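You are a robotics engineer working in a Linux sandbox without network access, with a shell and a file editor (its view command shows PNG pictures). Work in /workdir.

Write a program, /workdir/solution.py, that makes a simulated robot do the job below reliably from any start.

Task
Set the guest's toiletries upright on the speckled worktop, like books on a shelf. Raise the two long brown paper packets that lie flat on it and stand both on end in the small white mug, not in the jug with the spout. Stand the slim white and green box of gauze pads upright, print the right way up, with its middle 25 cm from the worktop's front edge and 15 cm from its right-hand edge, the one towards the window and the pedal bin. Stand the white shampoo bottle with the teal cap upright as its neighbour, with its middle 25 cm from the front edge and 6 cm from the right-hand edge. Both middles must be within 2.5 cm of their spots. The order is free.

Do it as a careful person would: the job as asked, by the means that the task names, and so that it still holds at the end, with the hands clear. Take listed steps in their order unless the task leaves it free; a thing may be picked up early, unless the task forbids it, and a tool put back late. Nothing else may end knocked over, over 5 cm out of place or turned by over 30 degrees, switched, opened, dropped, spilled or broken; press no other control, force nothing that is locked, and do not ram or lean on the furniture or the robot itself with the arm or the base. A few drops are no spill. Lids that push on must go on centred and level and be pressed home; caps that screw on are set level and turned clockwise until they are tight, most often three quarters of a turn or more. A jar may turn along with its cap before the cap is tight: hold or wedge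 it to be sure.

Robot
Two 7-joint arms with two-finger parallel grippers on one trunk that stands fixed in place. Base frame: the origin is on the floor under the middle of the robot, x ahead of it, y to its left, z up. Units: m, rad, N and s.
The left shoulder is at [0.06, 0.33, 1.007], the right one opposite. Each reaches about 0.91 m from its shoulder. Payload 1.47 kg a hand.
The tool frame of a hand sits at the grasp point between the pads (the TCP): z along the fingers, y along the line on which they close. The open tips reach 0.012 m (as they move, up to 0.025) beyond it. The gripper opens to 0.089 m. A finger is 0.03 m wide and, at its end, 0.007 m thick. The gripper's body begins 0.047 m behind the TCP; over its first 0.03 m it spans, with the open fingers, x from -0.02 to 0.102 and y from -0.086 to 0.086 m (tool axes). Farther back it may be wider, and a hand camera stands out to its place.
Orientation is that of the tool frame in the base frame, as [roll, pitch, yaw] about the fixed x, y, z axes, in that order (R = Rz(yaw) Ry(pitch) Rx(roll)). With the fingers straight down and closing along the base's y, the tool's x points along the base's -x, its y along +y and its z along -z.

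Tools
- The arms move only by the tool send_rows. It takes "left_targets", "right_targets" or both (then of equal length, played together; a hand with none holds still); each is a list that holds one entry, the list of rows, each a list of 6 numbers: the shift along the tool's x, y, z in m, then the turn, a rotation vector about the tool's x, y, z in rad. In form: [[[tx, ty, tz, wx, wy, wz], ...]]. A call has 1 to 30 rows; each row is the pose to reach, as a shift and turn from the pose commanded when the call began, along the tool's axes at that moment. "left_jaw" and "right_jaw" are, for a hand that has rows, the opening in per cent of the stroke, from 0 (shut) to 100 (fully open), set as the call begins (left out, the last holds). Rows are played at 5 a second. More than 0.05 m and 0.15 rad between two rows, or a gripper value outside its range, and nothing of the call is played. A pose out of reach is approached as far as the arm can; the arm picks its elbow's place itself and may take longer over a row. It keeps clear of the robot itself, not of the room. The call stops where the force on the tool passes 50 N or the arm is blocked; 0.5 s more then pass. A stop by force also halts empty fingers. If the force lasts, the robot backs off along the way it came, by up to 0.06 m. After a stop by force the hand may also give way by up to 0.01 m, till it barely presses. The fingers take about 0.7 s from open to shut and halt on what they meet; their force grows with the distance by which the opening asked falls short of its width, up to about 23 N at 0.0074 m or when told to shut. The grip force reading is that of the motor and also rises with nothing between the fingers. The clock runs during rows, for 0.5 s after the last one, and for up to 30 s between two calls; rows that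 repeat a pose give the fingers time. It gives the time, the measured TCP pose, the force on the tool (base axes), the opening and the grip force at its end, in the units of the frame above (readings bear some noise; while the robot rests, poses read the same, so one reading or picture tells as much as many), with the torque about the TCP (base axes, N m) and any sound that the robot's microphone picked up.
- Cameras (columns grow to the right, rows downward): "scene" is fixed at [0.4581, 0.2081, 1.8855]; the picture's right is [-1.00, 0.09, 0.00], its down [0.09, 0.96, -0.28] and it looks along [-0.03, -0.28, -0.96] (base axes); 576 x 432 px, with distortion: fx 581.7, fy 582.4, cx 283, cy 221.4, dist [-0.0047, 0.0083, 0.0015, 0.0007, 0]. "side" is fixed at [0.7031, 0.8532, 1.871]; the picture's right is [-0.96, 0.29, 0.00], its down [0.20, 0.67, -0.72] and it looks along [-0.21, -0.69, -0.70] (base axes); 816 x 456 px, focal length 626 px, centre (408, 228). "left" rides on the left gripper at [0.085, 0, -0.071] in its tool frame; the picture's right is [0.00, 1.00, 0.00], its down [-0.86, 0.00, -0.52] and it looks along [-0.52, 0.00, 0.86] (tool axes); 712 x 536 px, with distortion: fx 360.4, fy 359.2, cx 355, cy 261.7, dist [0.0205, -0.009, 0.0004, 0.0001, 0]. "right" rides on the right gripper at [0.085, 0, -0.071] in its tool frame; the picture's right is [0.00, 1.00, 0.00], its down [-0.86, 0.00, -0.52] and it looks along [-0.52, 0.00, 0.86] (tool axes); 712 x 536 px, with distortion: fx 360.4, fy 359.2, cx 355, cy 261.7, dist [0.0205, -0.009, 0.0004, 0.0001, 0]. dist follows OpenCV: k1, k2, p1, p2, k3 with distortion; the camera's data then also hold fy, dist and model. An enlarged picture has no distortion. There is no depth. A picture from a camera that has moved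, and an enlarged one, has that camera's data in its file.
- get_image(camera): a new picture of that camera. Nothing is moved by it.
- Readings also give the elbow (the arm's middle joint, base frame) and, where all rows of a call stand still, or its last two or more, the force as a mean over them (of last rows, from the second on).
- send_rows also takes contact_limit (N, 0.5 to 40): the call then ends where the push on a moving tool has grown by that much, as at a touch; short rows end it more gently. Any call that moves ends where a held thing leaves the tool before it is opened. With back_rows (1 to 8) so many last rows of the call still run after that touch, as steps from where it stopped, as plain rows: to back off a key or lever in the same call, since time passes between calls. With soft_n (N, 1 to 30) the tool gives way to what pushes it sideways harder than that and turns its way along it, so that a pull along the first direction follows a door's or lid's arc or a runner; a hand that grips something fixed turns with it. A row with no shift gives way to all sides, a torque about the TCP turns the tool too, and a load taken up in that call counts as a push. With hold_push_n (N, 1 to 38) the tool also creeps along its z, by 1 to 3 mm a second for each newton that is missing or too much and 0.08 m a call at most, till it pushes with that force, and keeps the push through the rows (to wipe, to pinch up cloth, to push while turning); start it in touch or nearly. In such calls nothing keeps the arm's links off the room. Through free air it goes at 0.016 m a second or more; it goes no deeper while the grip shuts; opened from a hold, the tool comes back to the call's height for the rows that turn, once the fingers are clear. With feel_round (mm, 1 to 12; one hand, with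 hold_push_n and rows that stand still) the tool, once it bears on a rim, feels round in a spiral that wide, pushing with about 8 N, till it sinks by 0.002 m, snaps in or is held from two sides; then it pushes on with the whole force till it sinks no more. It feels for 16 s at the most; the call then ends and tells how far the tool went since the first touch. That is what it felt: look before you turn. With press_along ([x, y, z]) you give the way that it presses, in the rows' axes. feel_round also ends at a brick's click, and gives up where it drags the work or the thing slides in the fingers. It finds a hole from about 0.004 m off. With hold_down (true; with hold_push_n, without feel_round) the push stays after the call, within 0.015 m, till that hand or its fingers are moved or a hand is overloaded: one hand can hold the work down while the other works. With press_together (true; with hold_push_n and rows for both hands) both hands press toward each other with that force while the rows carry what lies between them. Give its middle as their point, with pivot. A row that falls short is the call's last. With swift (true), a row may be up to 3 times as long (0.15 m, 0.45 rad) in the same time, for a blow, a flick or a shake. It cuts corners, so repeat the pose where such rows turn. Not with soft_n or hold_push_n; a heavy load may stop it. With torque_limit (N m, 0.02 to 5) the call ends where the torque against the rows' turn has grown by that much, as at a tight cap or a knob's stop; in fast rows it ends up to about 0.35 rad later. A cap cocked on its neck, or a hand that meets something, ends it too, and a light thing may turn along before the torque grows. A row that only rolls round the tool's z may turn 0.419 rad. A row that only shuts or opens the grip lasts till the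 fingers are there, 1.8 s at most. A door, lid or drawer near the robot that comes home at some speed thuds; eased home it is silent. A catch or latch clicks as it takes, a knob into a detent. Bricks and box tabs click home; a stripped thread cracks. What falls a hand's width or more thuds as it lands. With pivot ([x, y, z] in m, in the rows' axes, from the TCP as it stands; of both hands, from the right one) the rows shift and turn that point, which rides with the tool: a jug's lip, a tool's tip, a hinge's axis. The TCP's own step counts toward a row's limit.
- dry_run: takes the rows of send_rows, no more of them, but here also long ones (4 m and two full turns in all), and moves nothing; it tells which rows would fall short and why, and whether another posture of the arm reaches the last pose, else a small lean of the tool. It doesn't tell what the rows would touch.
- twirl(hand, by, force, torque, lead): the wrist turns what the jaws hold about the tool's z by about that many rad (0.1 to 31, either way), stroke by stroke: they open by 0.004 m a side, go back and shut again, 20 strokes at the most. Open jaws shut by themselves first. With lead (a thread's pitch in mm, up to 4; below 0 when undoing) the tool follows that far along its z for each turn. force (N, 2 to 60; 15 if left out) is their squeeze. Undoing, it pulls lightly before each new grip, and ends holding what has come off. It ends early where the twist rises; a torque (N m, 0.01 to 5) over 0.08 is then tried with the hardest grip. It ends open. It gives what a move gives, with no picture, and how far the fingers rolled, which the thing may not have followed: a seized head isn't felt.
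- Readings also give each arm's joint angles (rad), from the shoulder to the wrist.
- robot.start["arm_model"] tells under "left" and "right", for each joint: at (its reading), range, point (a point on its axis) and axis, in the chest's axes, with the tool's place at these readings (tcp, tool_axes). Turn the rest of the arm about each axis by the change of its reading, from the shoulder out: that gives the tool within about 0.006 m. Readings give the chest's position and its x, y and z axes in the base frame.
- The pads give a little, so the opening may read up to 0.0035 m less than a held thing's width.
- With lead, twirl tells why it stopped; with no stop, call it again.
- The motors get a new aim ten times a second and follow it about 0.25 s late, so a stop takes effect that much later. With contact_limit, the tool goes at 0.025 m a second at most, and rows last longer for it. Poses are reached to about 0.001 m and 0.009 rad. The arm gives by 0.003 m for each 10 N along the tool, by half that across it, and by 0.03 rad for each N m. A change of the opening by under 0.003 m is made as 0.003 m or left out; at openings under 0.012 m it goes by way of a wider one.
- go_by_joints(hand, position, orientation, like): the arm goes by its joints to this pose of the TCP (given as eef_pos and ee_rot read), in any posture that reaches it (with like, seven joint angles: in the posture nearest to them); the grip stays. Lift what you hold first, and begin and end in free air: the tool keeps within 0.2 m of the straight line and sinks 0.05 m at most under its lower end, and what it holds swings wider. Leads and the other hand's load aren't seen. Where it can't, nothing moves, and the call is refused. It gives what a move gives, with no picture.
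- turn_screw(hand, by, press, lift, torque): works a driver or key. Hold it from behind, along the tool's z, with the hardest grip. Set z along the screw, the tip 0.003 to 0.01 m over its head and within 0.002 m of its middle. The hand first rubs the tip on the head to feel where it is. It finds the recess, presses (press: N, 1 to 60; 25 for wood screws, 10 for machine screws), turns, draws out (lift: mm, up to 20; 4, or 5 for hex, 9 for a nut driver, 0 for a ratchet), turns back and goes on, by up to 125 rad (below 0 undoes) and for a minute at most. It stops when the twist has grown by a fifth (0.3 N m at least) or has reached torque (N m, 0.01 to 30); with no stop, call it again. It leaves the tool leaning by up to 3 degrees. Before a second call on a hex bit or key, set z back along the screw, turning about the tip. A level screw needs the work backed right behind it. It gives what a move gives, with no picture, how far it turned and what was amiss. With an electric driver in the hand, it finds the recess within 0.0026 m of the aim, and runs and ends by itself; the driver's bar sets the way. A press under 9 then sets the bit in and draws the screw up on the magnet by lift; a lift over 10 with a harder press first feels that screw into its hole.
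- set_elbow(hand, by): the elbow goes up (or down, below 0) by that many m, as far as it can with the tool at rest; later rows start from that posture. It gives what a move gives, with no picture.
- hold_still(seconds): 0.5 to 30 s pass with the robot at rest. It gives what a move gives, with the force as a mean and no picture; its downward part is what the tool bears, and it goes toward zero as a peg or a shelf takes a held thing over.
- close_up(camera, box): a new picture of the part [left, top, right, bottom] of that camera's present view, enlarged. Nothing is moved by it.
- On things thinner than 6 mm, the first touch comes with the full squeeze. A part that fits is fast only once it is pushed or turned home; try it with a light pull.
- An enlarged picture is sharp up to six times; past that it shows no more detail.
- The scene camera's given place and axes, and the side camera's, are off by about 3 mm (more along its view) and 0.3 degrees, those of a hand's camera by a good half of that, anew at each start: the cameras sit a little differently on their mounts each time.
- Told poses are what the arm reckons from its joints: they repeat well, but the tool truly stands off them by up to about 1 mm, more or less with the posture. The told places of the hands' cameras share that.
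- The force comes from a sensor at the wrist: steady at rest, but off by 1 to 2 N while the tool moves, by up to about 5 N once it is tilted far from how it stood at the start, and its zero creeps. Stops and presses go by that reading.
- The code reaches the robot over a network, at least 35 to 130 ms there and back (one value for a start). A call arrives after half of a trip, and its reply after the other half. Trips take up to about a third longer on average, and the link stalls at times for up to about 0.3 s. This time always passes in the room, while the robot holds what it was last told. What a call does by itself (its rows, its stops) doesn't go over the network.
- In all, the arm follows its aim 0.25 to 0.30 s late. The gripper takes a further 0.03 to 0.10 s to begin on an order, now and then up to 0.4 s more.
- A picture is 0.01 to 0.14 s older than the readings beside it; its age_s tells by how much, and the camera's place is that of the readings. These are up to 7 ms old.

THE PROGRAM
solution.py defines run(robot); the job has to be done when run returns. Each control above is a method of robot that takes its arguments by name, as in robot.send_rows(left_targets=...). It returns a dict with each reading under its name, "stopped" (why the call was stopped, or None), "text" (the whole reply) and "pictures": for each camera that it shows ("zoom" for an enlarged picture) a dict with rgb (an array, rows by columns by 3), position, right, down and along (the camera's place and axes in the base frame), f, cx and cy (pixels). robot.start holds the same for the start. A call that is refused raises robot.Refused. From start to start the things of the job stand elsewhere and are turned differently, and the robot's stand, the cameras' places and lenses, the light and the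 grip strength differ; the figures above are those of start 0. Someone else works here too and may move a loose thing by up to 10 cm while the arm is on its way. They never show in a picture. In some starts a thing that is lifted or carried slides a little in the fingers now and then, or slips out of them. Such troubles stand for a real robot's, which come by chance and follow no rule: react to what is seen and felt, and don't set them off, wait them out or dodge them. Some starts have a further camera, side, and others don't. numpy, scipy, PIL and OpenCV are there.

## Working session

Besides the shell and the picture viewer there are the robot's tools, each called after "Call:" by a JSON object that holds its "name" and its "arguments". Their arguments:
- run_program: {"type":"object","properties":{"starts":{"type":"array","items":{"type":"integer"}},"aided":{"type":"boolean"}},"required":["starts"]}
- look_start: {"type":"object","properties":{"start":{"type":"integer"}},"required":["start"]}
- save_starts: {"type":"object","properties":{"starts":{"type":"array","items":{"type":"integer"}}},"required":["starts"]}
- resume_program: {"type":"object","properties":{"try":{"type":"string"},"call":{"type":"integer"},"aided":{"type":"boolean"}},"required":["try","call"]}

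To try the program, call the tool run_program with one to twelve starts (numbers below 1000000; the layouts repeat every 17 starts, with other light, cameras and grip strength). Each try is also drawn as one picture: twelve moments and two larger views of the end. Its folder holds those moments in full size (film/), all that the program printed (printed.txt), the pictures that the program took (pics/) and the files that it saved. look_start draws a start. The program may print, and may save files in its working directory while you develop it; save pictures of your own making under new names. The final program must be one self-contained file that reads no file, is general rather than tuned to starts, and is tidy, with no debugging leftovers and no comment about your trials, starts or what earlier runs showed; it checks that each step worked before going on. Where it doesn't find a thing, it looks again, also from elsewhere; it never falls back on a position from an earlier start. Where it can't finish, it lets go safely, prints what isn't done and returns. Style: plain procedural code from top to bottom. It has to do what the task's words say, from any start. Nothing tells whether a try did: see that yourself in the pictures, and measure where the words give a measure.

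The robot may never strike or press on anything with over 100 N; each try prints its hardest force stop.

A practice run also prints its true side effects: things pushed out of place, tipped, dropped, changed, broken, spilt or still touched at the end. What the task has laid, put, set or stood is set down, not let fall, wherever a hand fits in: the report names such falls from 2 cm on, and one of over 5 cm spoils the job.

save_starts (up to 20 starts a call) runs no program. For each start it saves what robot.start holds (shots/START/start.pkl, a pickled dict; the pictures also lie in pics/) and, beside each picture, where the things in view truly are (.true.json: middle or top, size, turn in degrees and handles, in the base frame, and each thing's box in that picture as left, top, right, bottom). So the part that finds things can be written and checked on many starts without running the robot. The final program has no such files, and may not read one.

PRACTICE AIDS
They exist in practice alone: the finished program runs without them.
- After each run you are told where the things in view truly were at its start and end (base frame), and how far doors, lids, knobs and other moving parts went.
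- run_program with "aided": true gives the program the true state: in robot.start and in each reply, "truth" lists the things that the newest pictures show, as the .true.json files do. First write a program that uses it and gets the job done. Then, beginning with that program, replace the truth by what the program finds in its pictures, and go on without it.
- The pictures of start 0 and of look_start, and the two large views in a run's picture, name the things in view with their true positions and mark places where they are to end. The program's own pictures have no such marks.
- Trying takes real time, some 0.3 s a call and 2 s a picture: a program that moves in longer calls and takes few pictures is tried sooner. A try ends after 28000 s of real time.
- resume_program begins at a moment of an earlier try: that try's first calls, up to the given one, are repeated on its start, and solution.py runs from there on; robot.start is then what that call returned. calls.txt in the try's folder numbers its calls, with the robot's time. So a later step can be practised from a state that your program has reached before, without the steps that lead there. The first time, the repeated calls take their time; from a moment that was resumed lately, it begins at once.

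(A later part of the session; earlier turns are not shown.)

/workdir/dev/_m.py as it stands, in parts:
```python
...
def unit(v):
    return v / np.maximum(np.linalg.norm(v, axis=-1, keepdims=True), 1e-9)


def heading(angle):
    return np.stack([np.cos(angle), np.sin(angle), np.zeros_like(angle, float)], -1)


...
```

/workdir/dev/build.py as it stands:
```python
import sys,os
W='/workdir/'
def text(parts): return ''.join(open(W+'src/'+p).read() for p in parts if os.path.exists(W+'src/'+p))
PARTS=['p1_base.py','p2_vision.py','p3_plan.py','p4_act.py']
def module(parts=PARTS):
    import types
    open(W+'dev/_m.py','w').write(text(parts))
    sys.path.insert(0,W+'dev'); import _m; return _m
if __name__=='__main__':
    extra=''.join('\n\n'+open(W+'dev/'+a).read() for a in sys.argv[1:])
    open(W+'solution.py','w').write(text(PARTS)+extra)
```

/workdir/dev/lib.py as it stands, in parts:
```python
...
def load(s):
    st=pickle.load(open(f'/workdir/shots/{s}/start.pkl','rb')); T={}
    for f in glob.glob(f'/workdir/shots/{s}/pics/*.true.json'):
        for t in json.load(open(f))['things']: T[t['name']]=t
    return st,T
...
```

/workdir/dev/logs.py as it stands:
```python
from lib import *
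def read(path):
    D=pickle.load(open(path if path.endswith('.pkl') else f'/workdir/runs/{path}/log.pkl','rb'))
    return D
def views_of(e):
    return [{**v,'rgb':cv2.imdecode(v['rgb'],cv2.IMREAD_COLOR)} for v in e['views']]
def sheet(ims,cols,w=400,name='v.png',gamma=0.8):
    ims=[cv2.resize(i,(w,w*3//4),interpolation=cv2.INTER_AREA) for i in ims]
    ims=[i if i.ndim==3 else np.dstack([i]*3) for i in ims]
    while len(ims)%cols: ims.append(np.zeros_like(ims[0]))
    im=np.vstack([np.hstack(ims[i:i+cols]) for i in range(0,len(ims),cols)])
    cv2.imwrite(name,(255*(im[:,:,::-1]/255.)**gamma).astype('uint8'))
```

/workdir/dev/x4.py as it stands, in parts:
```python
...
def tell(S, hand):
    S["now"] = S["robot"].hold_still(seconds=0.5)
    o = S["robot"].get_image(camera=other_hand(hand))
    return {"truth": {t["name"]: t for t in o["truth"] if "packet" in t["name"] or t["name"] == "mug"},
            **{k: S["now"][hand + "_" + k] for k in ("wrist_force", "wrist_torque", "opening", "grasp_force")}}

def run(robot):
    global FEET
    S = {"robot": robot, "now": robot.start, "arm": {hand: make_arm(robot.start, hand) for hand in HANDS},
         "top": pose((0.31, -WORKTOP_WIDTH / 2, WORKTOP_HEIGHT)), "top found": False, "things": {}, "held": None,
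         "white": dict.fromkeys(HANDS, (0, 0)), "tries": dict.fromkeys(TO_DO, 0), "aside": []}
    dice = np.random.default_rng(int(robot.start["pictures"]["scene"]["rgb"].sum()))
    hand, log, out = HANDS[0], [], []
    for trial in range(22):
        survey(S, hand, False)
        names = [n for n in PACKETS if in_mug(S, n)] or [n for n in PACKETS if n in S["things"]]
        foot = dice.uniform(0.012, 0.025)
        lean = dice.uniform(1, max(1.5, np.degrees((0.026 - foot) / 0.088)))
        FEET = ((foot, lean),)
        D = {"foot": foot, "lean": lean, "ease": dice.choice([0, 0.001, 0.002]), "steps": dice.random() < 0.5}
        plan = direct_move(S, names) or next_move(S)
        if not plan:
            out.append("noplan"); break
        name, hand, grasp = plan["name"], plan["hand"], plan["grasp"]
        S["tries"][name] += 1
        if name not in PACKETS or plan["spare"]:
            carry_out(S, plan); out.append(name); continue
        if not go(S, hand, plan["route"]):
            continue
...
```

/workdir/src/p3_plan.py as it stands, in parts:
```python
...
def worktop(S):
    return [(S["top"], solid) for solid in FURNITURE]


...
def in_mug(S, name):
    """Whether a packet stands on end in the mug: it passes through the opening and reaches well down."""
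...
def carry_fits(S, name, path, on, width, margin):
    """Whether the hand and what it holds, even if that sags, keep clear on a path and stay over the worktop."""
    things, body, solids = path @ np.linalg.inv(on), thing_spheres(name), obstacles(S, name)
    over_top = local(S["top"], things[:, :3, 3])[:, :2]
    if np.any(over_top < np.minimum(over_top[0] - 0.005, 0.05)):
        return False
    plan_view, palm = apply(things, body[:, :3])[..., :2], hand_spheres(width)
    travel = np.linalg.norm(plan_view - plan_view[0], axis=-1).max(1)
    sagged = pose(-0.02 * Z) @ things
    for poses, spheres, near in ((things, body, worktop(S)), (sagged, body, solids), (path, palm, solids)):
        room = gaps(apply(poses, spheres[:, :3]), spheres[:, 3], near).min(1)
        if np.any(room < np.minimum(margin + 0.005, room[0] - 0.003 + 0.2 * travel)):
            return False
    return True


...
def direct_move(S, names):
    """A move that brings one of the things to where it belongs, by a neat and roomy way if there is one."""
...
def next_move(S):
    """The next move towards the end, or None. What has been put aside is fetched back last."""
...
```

Call:
{"name": "run_program", "arguments": {"starts": [0,2,5,14,15,16], "aided": true}}

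```text
start 0: the program ran to its end; ended at 1570 s after 1085 calls; force stops 0; side effects: mug white was pushed out of place; dental kit was dropped, not set down; picture: runs/020_start0/film.png
truly, at the start (base frame, m): dental kit packet middle [0.489, 0.103, 0.776], turned 92.0 degrees; mug middle [0.664, 0.041, 0.817], turned 100.0 degrees; comb packet middle [0.428, -0.065, 0.774], turned -106.0 degrees; shampoo bottle middle [0.356, -0.22, 0.867], turned -90.0 degrees; wash cupboard worktop top [0.609, -0.062, 0.77], turned -90.0 degrees; box of gauze pads middle [0.46, -0.155, 0.822], turned 0.0 degrees; shampoo bottle flip lid middle [0.356, -0.22, 0.97], turned to -0.0 degrees (shut 0.0, open 150.0); white jug middle [0.45, 0.242, 0.843], turned -60.0 degrees; kettle lid middle [0.711, 0.279, 0.985], turned to -0.0 degrees (shut 0.0, open 82.0); shower gel bottle flip lid middle [0.8, -0.25, 0.95], turned to -0.0 degrees (shut 0.0, open 150.0); lid middle [0.8, 0.0, 1.036], turned -90.0 degrees
truly, at the end (base frame, m): dental kit packet middle [0.628, -0.105, 0.86], turned -98.0 degrees; mug middle [0.668, -0.098, 0.817], turned 31.0 degrees; comb packet middle [0.428, -0.065, 0.774], turned -106.0 degrees; shampoo bottle middle [0.356, -0.22, 0.867], turned -90.0 degrees; wash cupboard worktop top [0.609, -0.062, 0.77], turned -90.0 degrees; box of gauze pads middle [0.46, -0.155, 0.822], turned 0.0 degrees; shampoo bottle flip lid middle [0.356, -0.22, 0.97], turned to -0.0 degrees (shut 0.0, open 150.0); lid middle [0.8, 0.0, 1.036], turned -90.0 degrees; laundry detergent middle [0.8, 0.0, 0.911], turned -90.0 degrees; shower gel bottle flip lid middle [0.8, -0.25, 0.95], turned to -0.0 degrees (shut 0.0, open 150.0);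 shower gel bottle middle [0.8, -0.25, 0.858], turned -80.0 degrees; kettle switch middle [0.613, 0.227, 0.808], turned to 0.0 degrees (shut 0.0, open 14.0); wash cupboard drawer middle [0.545, -0.062, 0.641], slid to 0.0 (shut 0.0, open 0.415); kettle lid middle [0.711, 0.279, 0.985], turned to -0.0 degrees (shut 0.0, open 82.0); white jug middle [0.45, 0.242, 0.843], turned -60.0 degrees; kettle plug middle [0.876, 0.16, 0.94], turned -90.0 degrees
truly, parts that move: shampoo bottle flip lid turns from 0 (shut) to 150 (open) degrees: -0 at the start, -0 to -0 on the way, -0 at the end; kettle lid turns from 0 (shut) to 82 (open) degrees: -0 at the start, -0 to -0 on the way, -0 at the end; shower gel bottle flip lid turns from 0 (shut) to 150 (open) degrees: -0 at the start, -0 to -0 on the way, -0 at the end; kettle switch turns from 0 (shut) to 14 (open) degrees: 0 at the start, 0 to 0 on the way, 0 at the end; spray bottle trigger turns from 0 (shut) to 20 (open) degrees: -0 at the start, -0 to -0 on the way, -0 at the end; wash cupboard drawer slides from 0 (shut) to 415 (open) mm: 0 at the start, 0 to 0 on the way, 0 at the end; top drawer unit drawer slides from 0 (shut) to 415 (open) mm: 0 at the start, 0 to 0 on the way, 0 at the end
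['x', [6], [32], [32], 'x', [32], 'put', [15], [9], [9], [3], [32], [6], [32], [32], [5], [32], [4], [32], 'put', 'put', 'put']

start 2: the program ran to its end; ended at 1572 s after 1027 calls; force stops 0; side effects: mug white was pushed out of place; picture: runs/020_start2/film.png
truly, at the start (base frame, m): dental kit packet middle [0.375, 0.14, 0.776], turned 83.0 degrees; mug middle [0.56, 0.11, 0.817], turned -155.0 degrees; comb packet middle [0.374, 0.001, 0.774], turned 88.0 degrees; shampoo bottle middle [0.434, -0.175, 0.867], turned -90.0 degrees; wash cupboard worktop top [0.559, -0.012, 0.77], turned -90.0 degrees; box of gauze pads middle [0.407, -0.052, 0.822], turned 0.0 degrees; shampoo bottle flip lid middle [0.434, -0.175, 0.97], turned to -0.0 degrees (shut 0.0, open 150.0); white jug middle [0.4, 0.292, 0.843], turned -60.0 degrees; kettle lid middle [0.661, 0.329, 0.985], turned to -0.0 degrees (shut 0.0, open 82.0); lid middle [0.75, 0.05, 1.036], turned -90.0 degrees; nail brush middle [0.74, 0.195, 1.387], turned -10.0 degrees; kettle switch middle [0.563, 0.277, 0.808], turned to 0.0 degrees (shut 0.0, open 14.0); sponge middle [0.515, 0.3, 0.786]
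truly, at the end (base frame, m): dental kit packet middle [0.427, 0.01, 0.82], turned -145.0 degrees; mug middle [0.539, -0.057, 0.817], turned 16.0 degrees; comb packet middle [0.374, 0.007, 0.774], turned 89.0 degrees; shampoo bottle middle [0.434, -0.175, 0.867], turned -90.0 degrees; wash cupboard worktop top [0.559, -0.012, 0.77], turned -90.0 degrees; box of gauze pads middle [0.404, -0.055, 0.822], turned -2.0 degrees; shampoo bottle flip lid middle [0.434, -0.175, 0.97], turned to -0.0 degrees (shut 0.0, open 150.0); white jug middle [0.4, 0.292, 0.843], turned -60.0 degrees; kettle switch middle [0.563, 0.277, 0.808], turned to 0.0 degrees (shut 0.0, open 14.0); sponge middle [0.515, 0.3, 0.786]; lid middle [0.75, 0.05, 1.036], turned -90.0 degrees; kettle lid middle [0.661, 0.329, 0.985], turned to -0.0 degrees (shut 0.0, open 82.0); laundry detergent middle [0.75, 0.05, 0.911], turned -90.0 degrees; kettle middle [0.66, 0.301, 0.884], turned -90.0 degrees; wash cupboard drawer middle [0.495, -0.012, 0.641], slid to 0.0 (shut 0.0, open 0.415)
truly, parts that move: shampoo bottle flip lid turns from 0 (shut) to 150 (open) degrees: -0 at the start, -0 to -0 on the way, -0 at the end; kettle lid turns from 0 (shut) to 82 (open) degrees: -0 at the start, -0 to -0 on the way, -0 at the end; kettle switch turns from 0 (shut) to 14 (open) degrees: 0 at the start, 0 to 0 on the way, 0 at the end; spray bottle trigger turns from 0 (shut) to 20 (open) degrees: -0 at the start, -0 to -0 on the way, -0 at the end; shower gel bottle flip lid turns from 0 (shut) to 150 (open) degrees: -0 at the start, -0 to -0 on the way, -0 at the end; wash cupboard drawer slides from 0 (shut) to 415 (open) mm: 0 at the start, 0 to 0 on the way, 0 at the end; top drawer unit drawer slides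 from 0 (shut) to 415 (open) mm: 0 at the start, 0 to 0 on the way, 0 at the end
[[32], [32], [32], [32], [32], [3], 'put', [10], [32], [32], [4], [11], 'x', [14], 'put', 'x', [16], [4], 'put', 'x', 'x', 'x']

start 5: the program ran to its end; ended at 1562 s after 1157 calls; force stops 0; side effects: mug white was pushed out of place; picture: runs/020_start5/film.png
truly, at the start (base frame, m): dental kit packet middle [0.445, 0.102, 0.776], turned -91.0 degrees; mug middle [0.661, -0.006, 0.817], turned 18.0 degrees; comb packet middle [0.46, 0.01, 0.774], turned -90.0 degrees; shampoo bottle middle [0.466, -0.204, 0.867], turned -90.0 degrees; wash cupboard worktop top [0.609, -0.062, 0.77], turned -90.0 degrees; box of gauze pads middle [0.467, -0.045, 0.822], turned 0.0 degrees; shampoo bottle flip lid middle [0.466, -0.204, 0.97], turned to -0.0 degrees (shut 0.0, open 150.0); white jug middle [0.45, 0.242, 0.843], turned -60.0 degrees; kettle lid middle [0.711, 0.279, 0.985], turned to -0.0 degrees (shut 0.0, open 82.0); kettle switch middle [0.613, 0.227, 0.808], turned to 0.0 degrees (shut 0.0, open 14.0); sponge middle [0.565, 0.25, 0.786]; lid middle [0.8, 0.0, 1.036], turned -90.0 degrees; kettle middle [0.71, 0.251, 0.884], turned -90.0 degrees
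truly, at the end (base frame, m): dental kit packet middle [0.676, -0.132, 0.874], turned 76.0 degrees; mug middle [0.664, -0.12, 0.817], turned 17.0 degrees; comb packet middle [0.46, 0.01, 0.774], turned -90.0 degrees; shampoo bottle middle [0.466, -0.204, 0.867], turned -90.0 degrees; wash cupboard worktop top [0.609, -0.062, 0.77], turned -90.0 degrees; box of gauze pads middle [0.467, -0.045, 0.822], turned 0.0 degrees; shampoo bottle flip lid middle [0.466, -0.204, 0.97], turned to -0.0 degrees (shut 0.0, open 150.0); lid middle [0.8, 0.0, 1.036], turned -90.0 degrees; shower gel bottle flip lid middle [0.8, -0.25, 0.95], turned to -0.0 degrees (shut 0.0, open 150.0); laundry detergent middle [0.8, 0.0, 0.911], turned -90.0 degrees; shower gel bottle middle [0.8, -0.25, 0.858], turned -80.0 degrees; kettle plug middle [0.876, 0.16, 0.94], turned -90.0 degrees; wash cupboard drawer middle [0.545, -0.062, 0.641], slid to 0.0 (shut 0.0, open 0.415); white jug middle [0.45, 0.242, 0.843], turned -60.0 degrees; kettle lid middle [0.711, 0.279, 0.985], turned to -0.0 degrees (shut 0.0, open 82.0); kettle switch middle [0.613, 0.227, 0.808], turned to 0.0 degrees (shut 0.0, open 14.0)
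truly, parts that move: shampoo bottle flip lid turns from 0 (shut) to 150 (open) degrees: -0 at the start, -0 to -0 on the way, -0 at the end; kettle lid turns from 0 (shut) to 82 (open) degrees: -0 at the start, -0 to -0 on the way, -0 at the end; kettle switch turns from 0 (shut) to 14 (open) degrees: 0 at the start, 0 to 0 on the way, 0 at the end; shower gel bottle flip lid turns from 0 (shut) to 150 (open) degrees: -0 at the start, -0 to -0 on the way, -0 at the end; wash cupboard drawer slides from 0 (shut) to 415 (open) mm: 0 at the start, 0 to 0 on the way, 0 at the end; top drawer unit drawer slides from 0 (shut) to 415 (open) mm: 0 at the start, 0 to 0 on the way, 0 at the end
[[32], [7], [6], [32], [2], [4], [4], [32], [10], [6], [32], [32], [6], [32], [7], [32], [4], [8], [32], [32], [4], [7]]

start 14: the program ran to its end; ended at 517 s after 319 calls; force stops 0; side effects: none; picture: runs/020_start14/film.png
truly, at the start (base frame, m): dental kit packet middle [0.417, 0.084, 0.776], turned -67.0 degrees; mug middle [0.681, 0.1, 0.817], turned -113.0 degrees; comb packet middle [0.581, -0.04, 0.774], turned 108.0 degrees; shampoo bottle middle [0.528, -0.153, 0.867], turned -90.0 degrees; wash cupboard worktop top [0.609, -0.012, 0.77], turned -90.0 degrees; box of gauze pads middle [0.41, -0.092, 0.822], turned 0.0 degrees; shampoo bottle flip lid middle [0.528, -0.153, 0.97], turned to -0.0 degrees (shut 0.0, open 150.0); white jug middle [0.45, 0.292, 0.843], turned -60.0 degrees; kettle lid middle [0.711, 0.329, 0.985], turned to -0.0 degrees (shut 0.0, open 82.0); kettle switch middle [0.613, 0.277, 0.808], turned to 0.0 degrees (shut 0.0, open 14.0); sponge middle [0.565, 0.3, 0.786]; lid middle [0.8, 0.05, 1.036], turned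 -90.0 degrees; shower gel bottle flip lid middle [0.8, -0.2, 0.95], turned to -0.0 degrees (shut 0.0, open 150.0)
truly, at the end (base frame, m): dental kit packet middle [0.711, 0.125, 0.86], turned 110.0 degrees; mug middle [0.681, 0.1, 0.817], turned -113.0 degrees; comb packet middle [0.473, 0.059, 0.774], turned 91.0 degrees; shampoo bottle middle [0.589, -0.169, 0.867], turned -177.0 degrees; wash cupboard worktop top [0.609, -0.012, 0.77], turned -90.0 degrees; box of gauze pads middle [0.577, -0.08, 0.822], turned -1.0 degrees; shampoo bottle flip lid middle [0.589, -0.169, 0.97], turned to -0.0 degrees (shut 0.0, open 150.0); white jug middle [0.45, 0.292, 0.843], turned -60.0 degrees; kettle lid middle [0.711, 0.329, 0.985], turned to -0.0 degrees (shut 0.0, open 82.0)
truly, parts that move: shampoo bottle flip lid turns from 0 (shut) to 150 (open) degrees: -0 at the start, -0 to -0 on the way, -0 at the end; kettle lid turns from 0 (shut) to 82 (open) degrees: -0 at the start, -0 to -0 on the way, -0 at the end; kettle switch turns from 0 (shut) to 14 (open) degrees: 0 at the start, 0 to 0 on the way, 0 at the end; shower gel bottle flip lid turns from 0 (shut) to 150 (open) degrees: -0 at the start, -0 to -0 on the way, -0 at the end; wash cupboard drawer slides from 0 (shut) to 415 (open) mm: 0 at the start, 0 to 0 on the way, 0 at the end; top drawer unit drawer slides from 0 (shut) to 415 (open) mm: 0 at the start, 0 to 0 on the way, 0 at the end
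['put', [32], 'box', 'bottle', 'box', 'packet 2', 'box', 'box', 'noplan']

start 15: the program ran to its end; ended at 416 s after 261 calls; force stops 0; side effects: none; picture: runs/020_start15/film.png
truly, at the start (base frame, m): dental kit packet middle [0.46, 0.11, 0.776], turned -90.0 degrees; mug middle [0.684, 0.014, 0.817], turned -94.0 degrees; comb packet middle [0.434, -0.03, 0.774], turned -98.0 degrees; shampoo bottle middle [0.353, -0.21, 0.867], turned -90.0 degrees; wash cupboard worktop top [0.609, -0.062, 0.77], turned -90.0 degrees; box of gauze pads middle [0.453, -0.136, 0.822], turned 0.0 degrees; shampoo bottle flip lid middle [0.353, -0.21, 0.97], turned to -0.0 degrees (shut 0.0, open 150.0); white jug middle [0.45, 0.242, 0.843], turned -60.0 degrees; kettle lid middle [0.711, 0.279, 0.985], turned to -0.0 degrees (shut 0.0, open 82.0); sponge middle [0.565, 0.25, 0.786]; kettle switch middle [0.613, 0.227, 0.808], turned to 0.0 degrees (shut 0.0, open 14.0); lid middle [0.8, 0.0, 1.036], turned -90.0 degrees
truly, at the end (base frame, m): dental kit packet middle [0.707, 0.023, 0.861], turned 73.0 degrees; mug middle [0.684, 0.014, 0.817], turned -94.0 degrees; comb packet middle [0.473, 0.048, 0.774], turned -90.0 degrees; shampoo bottle middle [0.583, -0.229, 0.867], turned 177.0 degrees; wash cupboard worktop top [0.609, -0.062, 0.77], turned -90.0 degrees; box of gauze pads middle [0.582, -0.142, 0.822], turned -1.0 degrees; shampoo bottle flip lid middle [0.583, -0.228, 0.97], turned to -0.0 degrees (shut 0.0, open 150.0); white jug middle [0.45, 0.242, 0.843], turned -60.0 degrees; kettle lid middle [0.711, 0.279, 0.985], turned to -0.0 degrees (shut 0.0, open 82.0)
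truly, parts that move: shampoo bottle flip lid turns from 0 (shut) to 150 (open) degrees: -0 at the start, -0 to -0 on the way, -0 at the end; kettle lid turns from 0 (shut) to 82 (open) degrees: -0 at the start, -0 to -0 on the way, -0 at the end; kettle switch turns from 0 (shut) to 14 (open) degrees: 0 at the start, 0 to 0 on the way, 0 at the end; shower gel bottle flip lid turns from 0 (shut) to 150 (open) degrees: -0 at the start, -0 to -0 on the way, -0 at the end; wash cupboard drawer slides from 0 (shut) to 415 (open) mm: 0 at the start, 0 to 0 on the way, 0 at the end; top drawer unit drawer slides from 0 (shut) to 415 (open) mm: 0 at the start, 0 to 0 on the way, 0 at the end
[[5], [31], 'box', 'bottle', 'bottle', 'bottle', 'packet 2', 'noplan']

start 16: the program ran to its end; ended at 1279 s after 885 calls; force stops 0; side effects: mug white was pushed out of place; picture: runs/020_start16/film.png
truly, at the start (base frame, m): dental kit packet middle [0.46, 0.16, 0.776], turned -90.0 degrees; mug middle [0.634, 0.067, 0.817], turned 172.0 degrees; comb packet middle [0.459, 0.014, 0.774], turned -93.0 degrees; shampoo bottle middle [0.482, -0.179, 0.867], turned -90.0 degrees; wash cupboard worktop top [0.609, -0.012, 0.77], turned -90.0 degrees; box of gauze pads middle [0.42, -0.08, 0.822], turned 0.0 degrees; shampoo bottle flip lid middle [0.482, -0.179, 0.97], turned to -0.0 degrees (shut 0.0, open 150.0); white jug middle [0.45, 0.292, 0.843], turned -60.0 degrees; kettle lid middle [0.711, 0.33, 0.985], turned to -0.0 degrees (shut 0.0, open 82.0); kettle switch middle [0.613, 0.278, 0.808], turned to 0.0 degrees (shut 0.0, open 14.0); sponge middle [0.565, 0.3, 0.786]; lid middle [0.8, 0.05, 1.036], turned -90.0 degrees
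truly, at the end (base frame, m): dental kit packet middle [0.643, -0.065, 0.862], turned 117.0 degrees; mug middle [0.663, -0.038, 0.817], turned 102.0 degrees; comb packet middle [0.656, -0.058, 0.864], turned 104.0 degrees; shampoo bottle middle [0.581, -0.177, 0.867], turned -178.0 degrees; wash cupboard worktop top [0.609, -0.012, 0.77], turned -90.0 degrees; box of gauze pads middle [0.569, -0.092, 0.822], turned 1.0 degrees; shampoo bottle flip lid middle [0.581, -0.177, 0.97], turned to -0.0 degrees (shut 0.0, open 150.0); white jug middle [0.45, 0.292, 0.843], turned -60.0 degrees; kettle lid middle [0.711, 0.33, 0.985], turned to -0.0 degrees (shut 0.0, open 82.0)
truly, parts that move: shampoo bottle flip lid turns from 0 (shut) to 150 (open) degrees: -0 at the start, -0 to -0 on the way, -0 at the end; kettle lid turns from 0 (shut) to 82 (open) degrees: -0 at the start, -0 to -0 on the way, -0 at the end; kettle switch turns from 0 (shut) to 14 (open) degrees: 0 at the start, 0 to 0 on the way, 0 at the end; shower gel bottle flip lid turns from 0 (shut) to 150 (open) degrees: -0 at the start, -0 to -0 on the way, -0 at the end; wash cupboard drawer slides from 0 (shut) to 415 (open) mm: 0 at the start, 0 to 0 on the way, 0 at the end; top drawer unit drawer slides from 0 (shut) to 415 (open) mm: 0 at the start, 0 to 0 on the way, 0 at the end; second drawer unit drawer slides from 0 (shut) to 415 (open) mm: 0 at the start, 0 to 0 on the way, 0 at the end
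['put', 'put', [3], [32], [9], [2], [10], [32], 'put', [4], [6], [32], 'put', 'x', 'put', [32], 'bottle', [30, 24], 'box', 'noplan']
```

```bash
cd /workdir/dev; cat > w16.py <<'EOF'
from vis import *
rows=[]
for r in sorted(g for p in sys.argv[1:] for g in glob.glob(f'/workdir/runs/{p}_start*/rel.pkl')):
    L=pickle.load(open(r,'rb'))
    for D in L:
        A=D['seen']; T=D['before']['truth']
        if 'mug' not in T or 'mug' not in D['free']['truth']: continue
        ks=[k for k in T if k!='mug' and T[k]['centre'][2]>0.8]
        if len(ks)!=1 or ks[0] not in D['end']['truth']: continue
        k=ks[0]; t=T[k]; m=T['mug']; ax=np.array(m['centre'])-0.019*M.heading(np.radians(m['yaw']))
        y=M.unit(A[:3,1]*(1,1,0)); c=(np.array(t['centre'])-ax)@y; sg=np.sign(c); lean=np.degrees(np.arcsin(A[:3,2]@y))*sg
        e=D['end']['truth'][k]; out=abs(90-e['tilt'])
        dF=np.subtract(D['before']['wrist_force'],D['free']['wrist_force']); dT=np.subtract(D['touch']['wrist_force'],D['free']['wrist_force'])
        mid=[abs(90-D[s]['truth'][k]['tilt']) for s in ('mid','mid2','after') if s in D and k in D[s]['truth']]
        side=1000*(np.array(t['centre'])-ax)@A[:3,0]
        rows.append((out,r.split('/')[3][4:],'%+d'%sg,'want %.0f/%.1f'%(1000*D['foot'],D['lean']),'ease %d'%(1000*D['ease']),'steps %d'%D['steps'],'centre %.1f lean %d/%.1f side %.1f'%(1000*c*sg,abs(90-t['tilt']),lean,side),'sidelean %.1f'%np.degrees(np.arcsin(A[2,0])),'z %.3f'%t['centre'][2],'dF out %.1f side %.1f up %.1f (touch %.1f)'%(dF@y*sg,dF@A[:3,0],dF[2],dT[2]),mid,'end c %.0f'%(1000*sg*(np.array(e['centre'])-ax)@y),'mugmoved %.0f'%(1000*np.linalg.norm(np.subtract(m['centre'],D['free']['truth']['mug']['centre'])))))
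for x in sorted(rows,key=lambda x:x[0]): print(*x)
EOF
export OMP_NUM_THREADS=1 OPENBLAS_NUM_THREADS=1; python w16.py 020
```

```text
2 start16 +1 want 20/1.7 ease 2 steps 0 centre 19.7 lean 2/2.8 side -6.8 sidelean 0.5 z 0.877 dF out -0.1 side -0.2 up -0.2 (touch 0.1) [2] end c 19 mugmoved 0
2 start5 +1 want 25/1.1 ease 0 steps 0 centre 28.4 lean 2/0.6 side -0.8 sidelean 0.5 z 0.875 dF out -0.1 side 0.0 up 0.9 (touch 0.6) [2] end c 29 mugmoved 0
3 start0 +1 want 25/1.2 ease 0 steps 0 centre 24.0 lean 3/0.1 side 1.7 sidelean -0.0 z 0.875 dF out 0.0 side 0.1 up 0.4 (touch 0.3) [3] end c 24 mugmoved 0
3 start16 +1 want 25/1.1 ease 0 steps 1 centre 25.5 lean 1/0.8 side -0.7 sidelean -0.3 z 0.875 dF out -0.5 side -0.2 up 0.4 (touch 0.3) [1, 3, 3] end c 28 mugmoved 0
3 start2 +1 want 24/1.4 ease 0 steps 1 centre 25.7 lean 1/0.3 side -0.7 sidelean -0.0 z 0.875 dF out -0.3 side 0.1 up -0.2 (touch -0.1) [3, 3, 3] end c 28 mugmoved 0
4 start0 +1 want 22/1.7 ease 2 steps 1 centre 28.1 lean 4/2.1 side -2.7 sidelean 0.2 z 0.876 dF out 0.4 side -0.4 up 0.1 (touch 0.6) [4, 4, 4] end c 30 mugmoved 0
4 start16 +1 want 22/2.3 ease 2 steps 1 centre 24.0 lean 2/1.6 side -1.1 sidelean 0.2 z 0.876 dF out -0.6 side -0.5 up 0.2 (touch 0.4) [4, 4, 4] end c 29 mugmoved 0
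4 start2 +1 want 22/1.7 ease 2 steps 1 centre 25.2 lean 2/0.6 side -1.7 sidelean 0.0 z 0.877 dF out -0.2 side 0.2 up 0.4 (touch 0.8) [4, 4, 4] end c 28 mugmoved 0
4 start2 +1 want 23/1.6 ease 0 steps 0 centre 28.9 lean 3/1.8 side 0.6 sidelean 0.0 z 0.875 dF out -0.6 side -0.4 up 0.4 (touch 0.4) [4] end c 30 mugmoved 1
4 start5 +1 want 24/1.5 ease 2 steps 0 centre 27.2 lean 2/2.4 side -1.3 sidelean 0.3 z 0.876 dF out 0.1 side 0.4 up 0.2 (touch 0.4) [4] end c 30 mugmoved 0
4 start5 +1 want 22/2.0 ease 0 steps 1 centre 23.3 lean 2/1.8 side -2.5 sidelean 0.6 z 0.875 dF out -0.4 side -0.2 up 0.8 (touch 0.7) [2, 4, 4] end c 27 mugmoved 0
4 start5 +1 want 23/1.4 ease 0 steps 0 centre 28.5 lean 2/0.8 side -0.8 sidelean -0.4 z 0.875 dF out -0.2 side 0.3 up -0.1 (touch -0.2) [4] end c 30 mugmoved 0
4 start5 +1 want 24/1.1 ease 0 steps 0 centre 26.9 lean 2/0.8 side -0.7 sidelean -0.1 z 0.875 dF out -0.3 side 0.2 up 0.2 (touch 0.3) [4] end c 30 mugmoved 0
5 start0 +1 want 21/1.9 ease 1 steps 1 centre 26.2 lean 3/2.0 side -3.5 sidelean -0.3 z 0.875 dF out 0.0 side 0.3 up -0.5 (touch -0.3) [5, 5, 5] end c 30 mugmoved 0
5 start15 +1 want 22/2.0 ease 2 steps 0 centre 24.6 lean 2/2.6 side -3.0 sidelean 0.3 z 0.876 dF out -0.2 side -0.1 up -0.2 (touch 0.6) [5] end c 29 mugmoved 0
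6 start0 +1 want 22/1.5 ease 1 steps 0 centre 22.8 lean 2/1.3 side -6.8 sidelean -0.2 z 0.875 dF out -0.0 side -0.1 up 0.0 (touch 0.3) [6] end c 28 mugmoved 0
6 start0 +1 want 20/2.2 ease 1 steps 0 centre 23.5 lean 2/1.1 side -0.8 sidelean -0.4 z 0.875 dF out -0.1 side 0.1 up 0.2 (touch 0.7) [6] end c 30 mugmoved 0
6 start16 +1 want 21/2.3 ease 0 steps 1 centre 24.2 lean 2/2.5 side -1.7 sidelean 0.1 z 0.875 dF out -0.2 side 0.3 up -0.1 (touch 0.0) [6, 6, 6] end c 29 mugmoved 0
6 start5 +1 want 17/4.4 ease 0 steps 1 centre 30.9 lean 6/4.4 side -2.3 sidelean 0.7 z 0.875 dF out -0.9 side 0.3 up 0.3 (touch 0.2) [6, 6, 6] end c 30 mugmoved 1
6 start5 +1 want 21/1.7 ease 0 steps 0 centre 25.3 lean 3/0.5 side -2.9 sidelean -0.0 z 0.875 dF out -0.3 side 0.0 up 0.2 (touch 0.2) [6] end c 28 mugmoved 0
6 start5 +1 want 19/2.1 ease 0 steps 0 centre 25.7 lean 3/1.5 side 3.3 sidelean 0.4 z 0.875 dF out 0.1 side 0.1 up 0.2 (touch 0.1) [6] end c 31 mugmoved 0
7 start5 +1 want 17/2.4 ease 1 steps 1 centre 23.1 lean 2/1.3 side 1.8 sidelean 0.4 z 0.876 dF out 0.2 side -0.1 up 0.0 (touch 0.1) [2, 7, 7] end c 31 mugmoved 0
7 start5 +1 want 17/1.9 ease 0 steps 0 centre 22.8 lean 1/-1.3 side 1.6 sidelean 1.1 z 0.875 dF out -0.2 side -0.3 up 0.6 (touch 0.9) [7] end c 32 mugmoved 0
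7 start5 +1 want 20/1.3 ease 2 steps 1 centre 23.1 lean 3/1.4 side 0.4 sidelean -0.0 z 0.877 dF out 0.1 side -0.1 up 0.1 (touch 0.0) [3, 7, 7] end c 31 mugmoved 0
8 start5 +1 want 21/1.8 ease 2 steps 1 centre 25.5 lean 4/1.5 side -2.0 sidelean -0.0 z 0.877 dF out -0.3 side -0.4 up -0.1 (touch 0.3) [4, 4, 8] end c 31 mugmoved 0
9 start0 +1 want 15/6.5 ease 2 steps 1 centre 26.7 lean 6/6.6 side -0.5 sidelean -0.6 z 0.876 dF out -0.1 side 0.1 up 0.0 (touch 0.3) [9, 9, 9] end c 30 mugmoved 0
9 start0 +1 want 19/1.0 ease 0 steps 1 centre 19.0 lean 1/0.9 side -2.9 sidelean 0.1 z 0.875 dF out -0.0 side -0.3 up 0.6 (touch 0.8) [9, 9, 9] end c 31 mugmoved 0
9 start16 +1 want 20/3.4 ease 0 steps 1 centre 20.2 lean 3/3.0 side 0.4 sidelean -0.5 z 0.875 dF out -0.3 side -0.1 up 0.3 (touch 0.3) [9, 9, 9] end c 29 mugmoved 0
10 start16 +1 want 19/2.3 ease 0 steps 0 centre 20.3 lean 4/2.5 side 2.5 sidelean 0.4 z 0.875 dF out 0.1 side -0.1 up 0.1 (touch 0.2) [10] end c 28 mugmoved 0
10 start2 +1 want 16/2.5 ease 0 steps 0 centre 17.7 lean 3/3.5 side -1.4 sidelean -0.7 z 0.875 dF out -0.3 side -0.0 up 0.2 (touch 0.3) [10] end c 28 mugmoved 0
10 start5 +1 want 14/2.2 ease 1 steps 1 centre 19.7 lean 2/1.5 side 0.4 sidelean 0.2 z 0.876 dF out 0.2 side -0.3 up -0.2 (touch 0.2) [2, 9, 10] end c 31 mugmoved 0
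11 start2 +1 want 18/1.6 ease 2 steps 1 centre 20.6 lean 2/0.4 side 1.1 sidelean -0.7 z 0.877 dF out -0.1 side -0.1 up 0.1 (touch 0.2) [10, 11, 11] end c 30 mugmoved 0
14 start2 +1 want 13/7.4 ease 1 steps 0 centre 23.9 lean 7/8.7 side -4.4 sidelean 0.4 z 0.875 dF out 0.0 side 0.1 up -0.3 (touch 0.1) [14] end c 30 mugmoved 0
15 start0 +1 want 20/2.3 ease 0 steps 1 centre 23.4 lean 3/3.9 side -0.4 sidelean 0.4 z 0.875 dF out -0.2 side -0.2 up 0.2 (touch 0.3) [15, 15, 15] end c 30 mugmoved 0
16 start2 +1 want 17/3.2 ease 1 steps 1 centre 22.6 lean 3/3.1 side -8.9 sidelean -0.2 z 0.875 dF out -0.2 side 0.0 up -0.1 (touch 0.1) [16, 16, 16] end c 31 mugmoved 0
31 start15 +1 want 17/3.7 ease 1 steps 0 centre 23.0 lean 4/4.2 side 2.0 sidelean 0.0 z 0.876 dF out -0.0 side -0.1 up 0.1 (touch 0.6) [31] end c 24 mugmoved 0
32 start0 +1 want 14/7.2 ease 1 steps 0 centre 23.3 lean 7/7.5 side -1.4 sidelean -0.1 z 0.875 dF out 0.1 side 0.2 up -0.1 (touch -0.2) [32] end c 24 mugmoved 0
32 start0 +1 want 13/5.4 ease 2 steps 0 centre 21.4 lean 5/3.7 side -0.8 sidelean 0.1 z 0.876 dF out -0.2 side 0.2 up 0.0 (touch -0.1) [32] end c 24 mugmoved 0
32 start0 +1 want 24/1.4 ease 1 steps 0 centre 26.0 lean 0/0.8 side -3.6 sidelean -0.2 z 0.876 dF out -0.3 side 0.1 up 0.4 (touch 0.9) [12] end c -25 mugmoved 0
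32 start0 +1 want 13/1.4 ease 1 steps 0 centre 15.6 lean 2/0.1 side 4.1 sidelean -0.4 z 0.876 dF out -0.2 side 0.1 up 0.2 (touch 0.6) [32] end c 25 mugmoved 0
32 start0 +1 want 19/2.4 ease 2 steps 0 centre 21.9 lean 2/2.7 side 0.8 sidelean -0.4 z 0.876 dF out -0.1 side 0.0 up -0.2 (touch 0.3) [32] end c 25 mugmoved 0
32 start0 +1 want 20/2.7 ease 1 steps 0 centre 22.3 lean 3/5.0 side -2.6 sidelean 0.2 z 0.875 dF out -0.2 side 0.1 up 0.0 (touch 0.2) [32] end c 25 mugmoved 0
32 start0 +1 want 18/1.1 ease 0 steps 1 centre 18.2 lean 1/0.5 side -3.6 sidelean 0.2 z 0.875 dF out -0.2 side -0.2 up 0.2 (touch 0.2) [32, 32, 32] end c 25 mugmoved 0
32 start0 +1 want 14/4.9 ease 0 steps 0 centre 24.1 lean 5/4.8 side -1.7 sidelean -1.6 z 0.875 dF out 0.0 side -0.2 up 0.3 (touch 0.7) [32] end c 25 mugmoved 0
32 start14 +1 want 17/4.0 ease 1 steps 1 centre 25.7 lean 3/3.8 side -0.8 sidelean 0.1 z 0.875 dF out 0.3 side 0.2 up -0.4 (touch 0.2) [4, 32, 32] end c 24 mugmoved 0
32 start16 +1 want 20/3.3 ease 0 steps 1 centre 24.2 lean 4/3.3 side 1.5 sidelean -0.8 z 0.874 dF out -0.0 side -0.1 up 0.2 (touch 0.1) [4, 32, 32] end c 23 mugmoved 0
32 start16 +1 want 19/1.1 ease 1 steps 1 centre 19.9 lean 2/3.3 side -1.2 sidelean 1.8 z 0.876 dF out 0.1 side -0.1 up -0.2 (touch 0.2) [32, 32, 32] end c 23 mugmoved 0
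32 start16 +1 want 14/1.4 ease 1 steps 1 centre 14.1 lean 0/1.2 side -7.8 sidelean 0.4 z 0.875 dF out -0.1 side -0.1 up -0.1 (touch -0.1) [9, 9, 9] end c -25 mugmoved 0
32 start16 +1 want 13/1.5 ease 1 steps 0 centre 14.2 lean 1/-1.6 side 3.5 sidelean 0.0 z 0.875 dF out -0.5 side 0.3 up -0.1 (touch 0.3) [32] end c 24 mugmoved 0
32 start2 +1 want 19/2.0 ease 2 steps 1 centre 18.7 lean 3/2.0 side -1.3 sidelean -0.2 z 0.876 dF out -0.3 side -0.4 up -0.1 (touch 0.3) [3, 32, 32] end c 23 mugmoved 0
32 start2 +1 want 20/3.8 ease 2 steps 0 centre 24.6 lean 4/3.1 side -0.8 sidelean -0.7 z 0.876 dF out -0.1 side 0.1 up 0.1 (touch 0.4) [32] end c 24 mugmoved 0
32 start2 +1 want 13/3.5 ease 1 steps 1 centre 17.7 lean 4/2.8 side -2.2 sidelean -0.0 z 0.875 dF out -0.2 side -0.4 up 0.1 (touch 0.6) [32, 32, 32] end c 24 mugmoved 0
32 start2 +1 want 15/4.5 ease 2 steps 1 centre 21.7 lean 4/3.6 side -2.7 sidelean -0.5 z 0.876 dF out -0.4 side 0.3 up 0.1 (touch 0.3) [32, 32, 32] end c 24 mugmoved 0
32 start2 +1 want 16/1.6 ease 0 steps 0 centre 17.6 lean 3/1.5 side -0.5 sidelean 0.9 z 0.875 dF out 0.1 side -0.0 up -0.2 (touch -0.1) [32] end c 24 mugmoved 0
32 start2 +1 want 17/3.7 ease 2 steps 0 centre 19.7 lean 4/4.7 side -4.1 sidelean 0.1 z 0.876 dF out 0.1 side -0.1 up 0.2 (touch 0.3) [32] end c 24 mugmoved 0
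32 start2 +1 want 14/2.5 ease 0 steps 1 centre 17.3 lean 3/1.5 side -4.3 sidelean -0.9 z 0.874 dF out 0.0 side -0.2 up 0.5 (touch 0.3) [32, 32, 32] end c 24 mugmoved 0
32 start5 +1 want 16/3.8 ease 0 steps 1 centre 24.3 lean 4/3.7 side 2.6 sidelean 0.5 z 0.874 dF out 0.4 side 0.1 up 0.5 (touch 0.3) [4, 32, 32] end c 25 mugmoved 0
32 start5 +1 want 21/1.5 ease 0 steps 0 centre 25.4 lean 2/3.1 side 1.8 sidelean 0.1 z 0.875 dF out 0.1 side -0.1 up -0.1 (touch -0.1) [32] end c 25 mugmoved 0
32 start5 +1 want 14/6.4 ease 0 steps 0 centre 27.2 lean 6/6.6 side 6.2 sidelean 0.8 z 0.875 dF out -0.9 side -0.6 up -0.3 (touch -0.3) [22] end c 24 mugmoved 1
32 start5 +1 want 13/2.2 ease 1 steps 1 centre 16.7 lean 2/1.5 side 0.4 sidelean 0.5 z 0.876 dF out -0.0 side 0.3 up -0.3 (touch 0.6) [2, 3, 32] end c 26 mugmoved 0
32 start5 +1 want 18/1.3 ease 1 steps 0 centre 19.7 lean 2/0.3 side -1.1 sidelean 0.2 z 0.875 dF out 0.0 side -0.2 up 0.1 (touch 0.2) [32] end c 26 mugmoved 0
32 start5 +1 want 20/3.6 ease 0 steps 0 centre 27.7 lean 4/2.9 side -2.3 sidelean -0.1 z 0.874 dF out 0.1 side 0.2 up 0.3 (touch 0.1) [32] end c 26 mugmoved 0
32 start5 +1 want 19/2.1 ease 2 steps 0 centre 24.5 lean 3/2.5 side 0.2 sidelean 0.6 z 0.876 dF out 0.3 side 0.1 up 0.2 (touch 0.4) [32] end c 25 mugmoved 0
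32 start5 +1 want 17/3.6 ease 0 steps 0 centre 23.2 lean 4/4.2 side -4.4 sidelean 0.2 z 0.875 dF out 0.3 side 0.0 up 0.1 (touch 0.1) [32] end c 24 mugmoved 0
32 start5 +1 want 13/6.4 ease 1 steps 0 centre 22.9 lean 6/4.9 side -4.4 sidelean 0.1 z 0.875 dF out 0.2 side 0.0 up 0.3 (touch 0.8) [32] end c 25 mugmoved 0
```

```bash
cd /workdir; cat > dev/ed.py <<'EOF'
def edit(p,*pairs):
    p='/workdir/'+p; s=open(p).read()
    for old,new in pairs:
        assert s.count(old)==1,(p,old,s.count(old))
        s=s.replace(old,new)
    open(p,'w').write(s)
EOF
cd dev; python - <<'EOF'
from ed import edit
edit('src/p3_plan.py',
 ('''        if np.any(room < np.minimum(margin + 0.005, room[0] - 0.003 + 0.2 * travel)):
''','''        at_first = np.where(travel < 0.002, room[0], max(room[0], -0.005))
        if np.any(room < np.minimum(margin + 0.005, at_first - 0.003 + 0.2 * travel)):
'''),
 ('''    """Whether the hand and what it holds, even if that sags, keep clear on a path and stay over the worktop."""
''','''    """Whether the hand and what it holds, even if that sags, keep clear on a path and stay over the worktop.

    A thing that starts close to another has to draw away from it, and one that starts inside has to rise first.
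    """
'''))
edit('dev/x4.py',
 ("foot = dice.uniform(0.012, 0.025)","foot = dice.uniform(0.024, 0.031)"),
 ("lean = dice.uniform(1, max(1.5, np.degrees((0.026 - foot) / 0.088)))","lean = dice.uniform(1, 3)"),
 ('"ease": dice.choice([0, 0.001, 0.002]), "steps": dice.random() < 0.5','"ease": dice.choice([0, 0.001]), "steps": False'),
 ("range(22)","range(16)"),
 ("plan = direct_move(S, names) or next_move(S)","plan = direct_move(S, names) or (not in_mug(S, names[0]) and next_move(S))"))
EOF
python build.py x4.py
```

```text
(no output)
```

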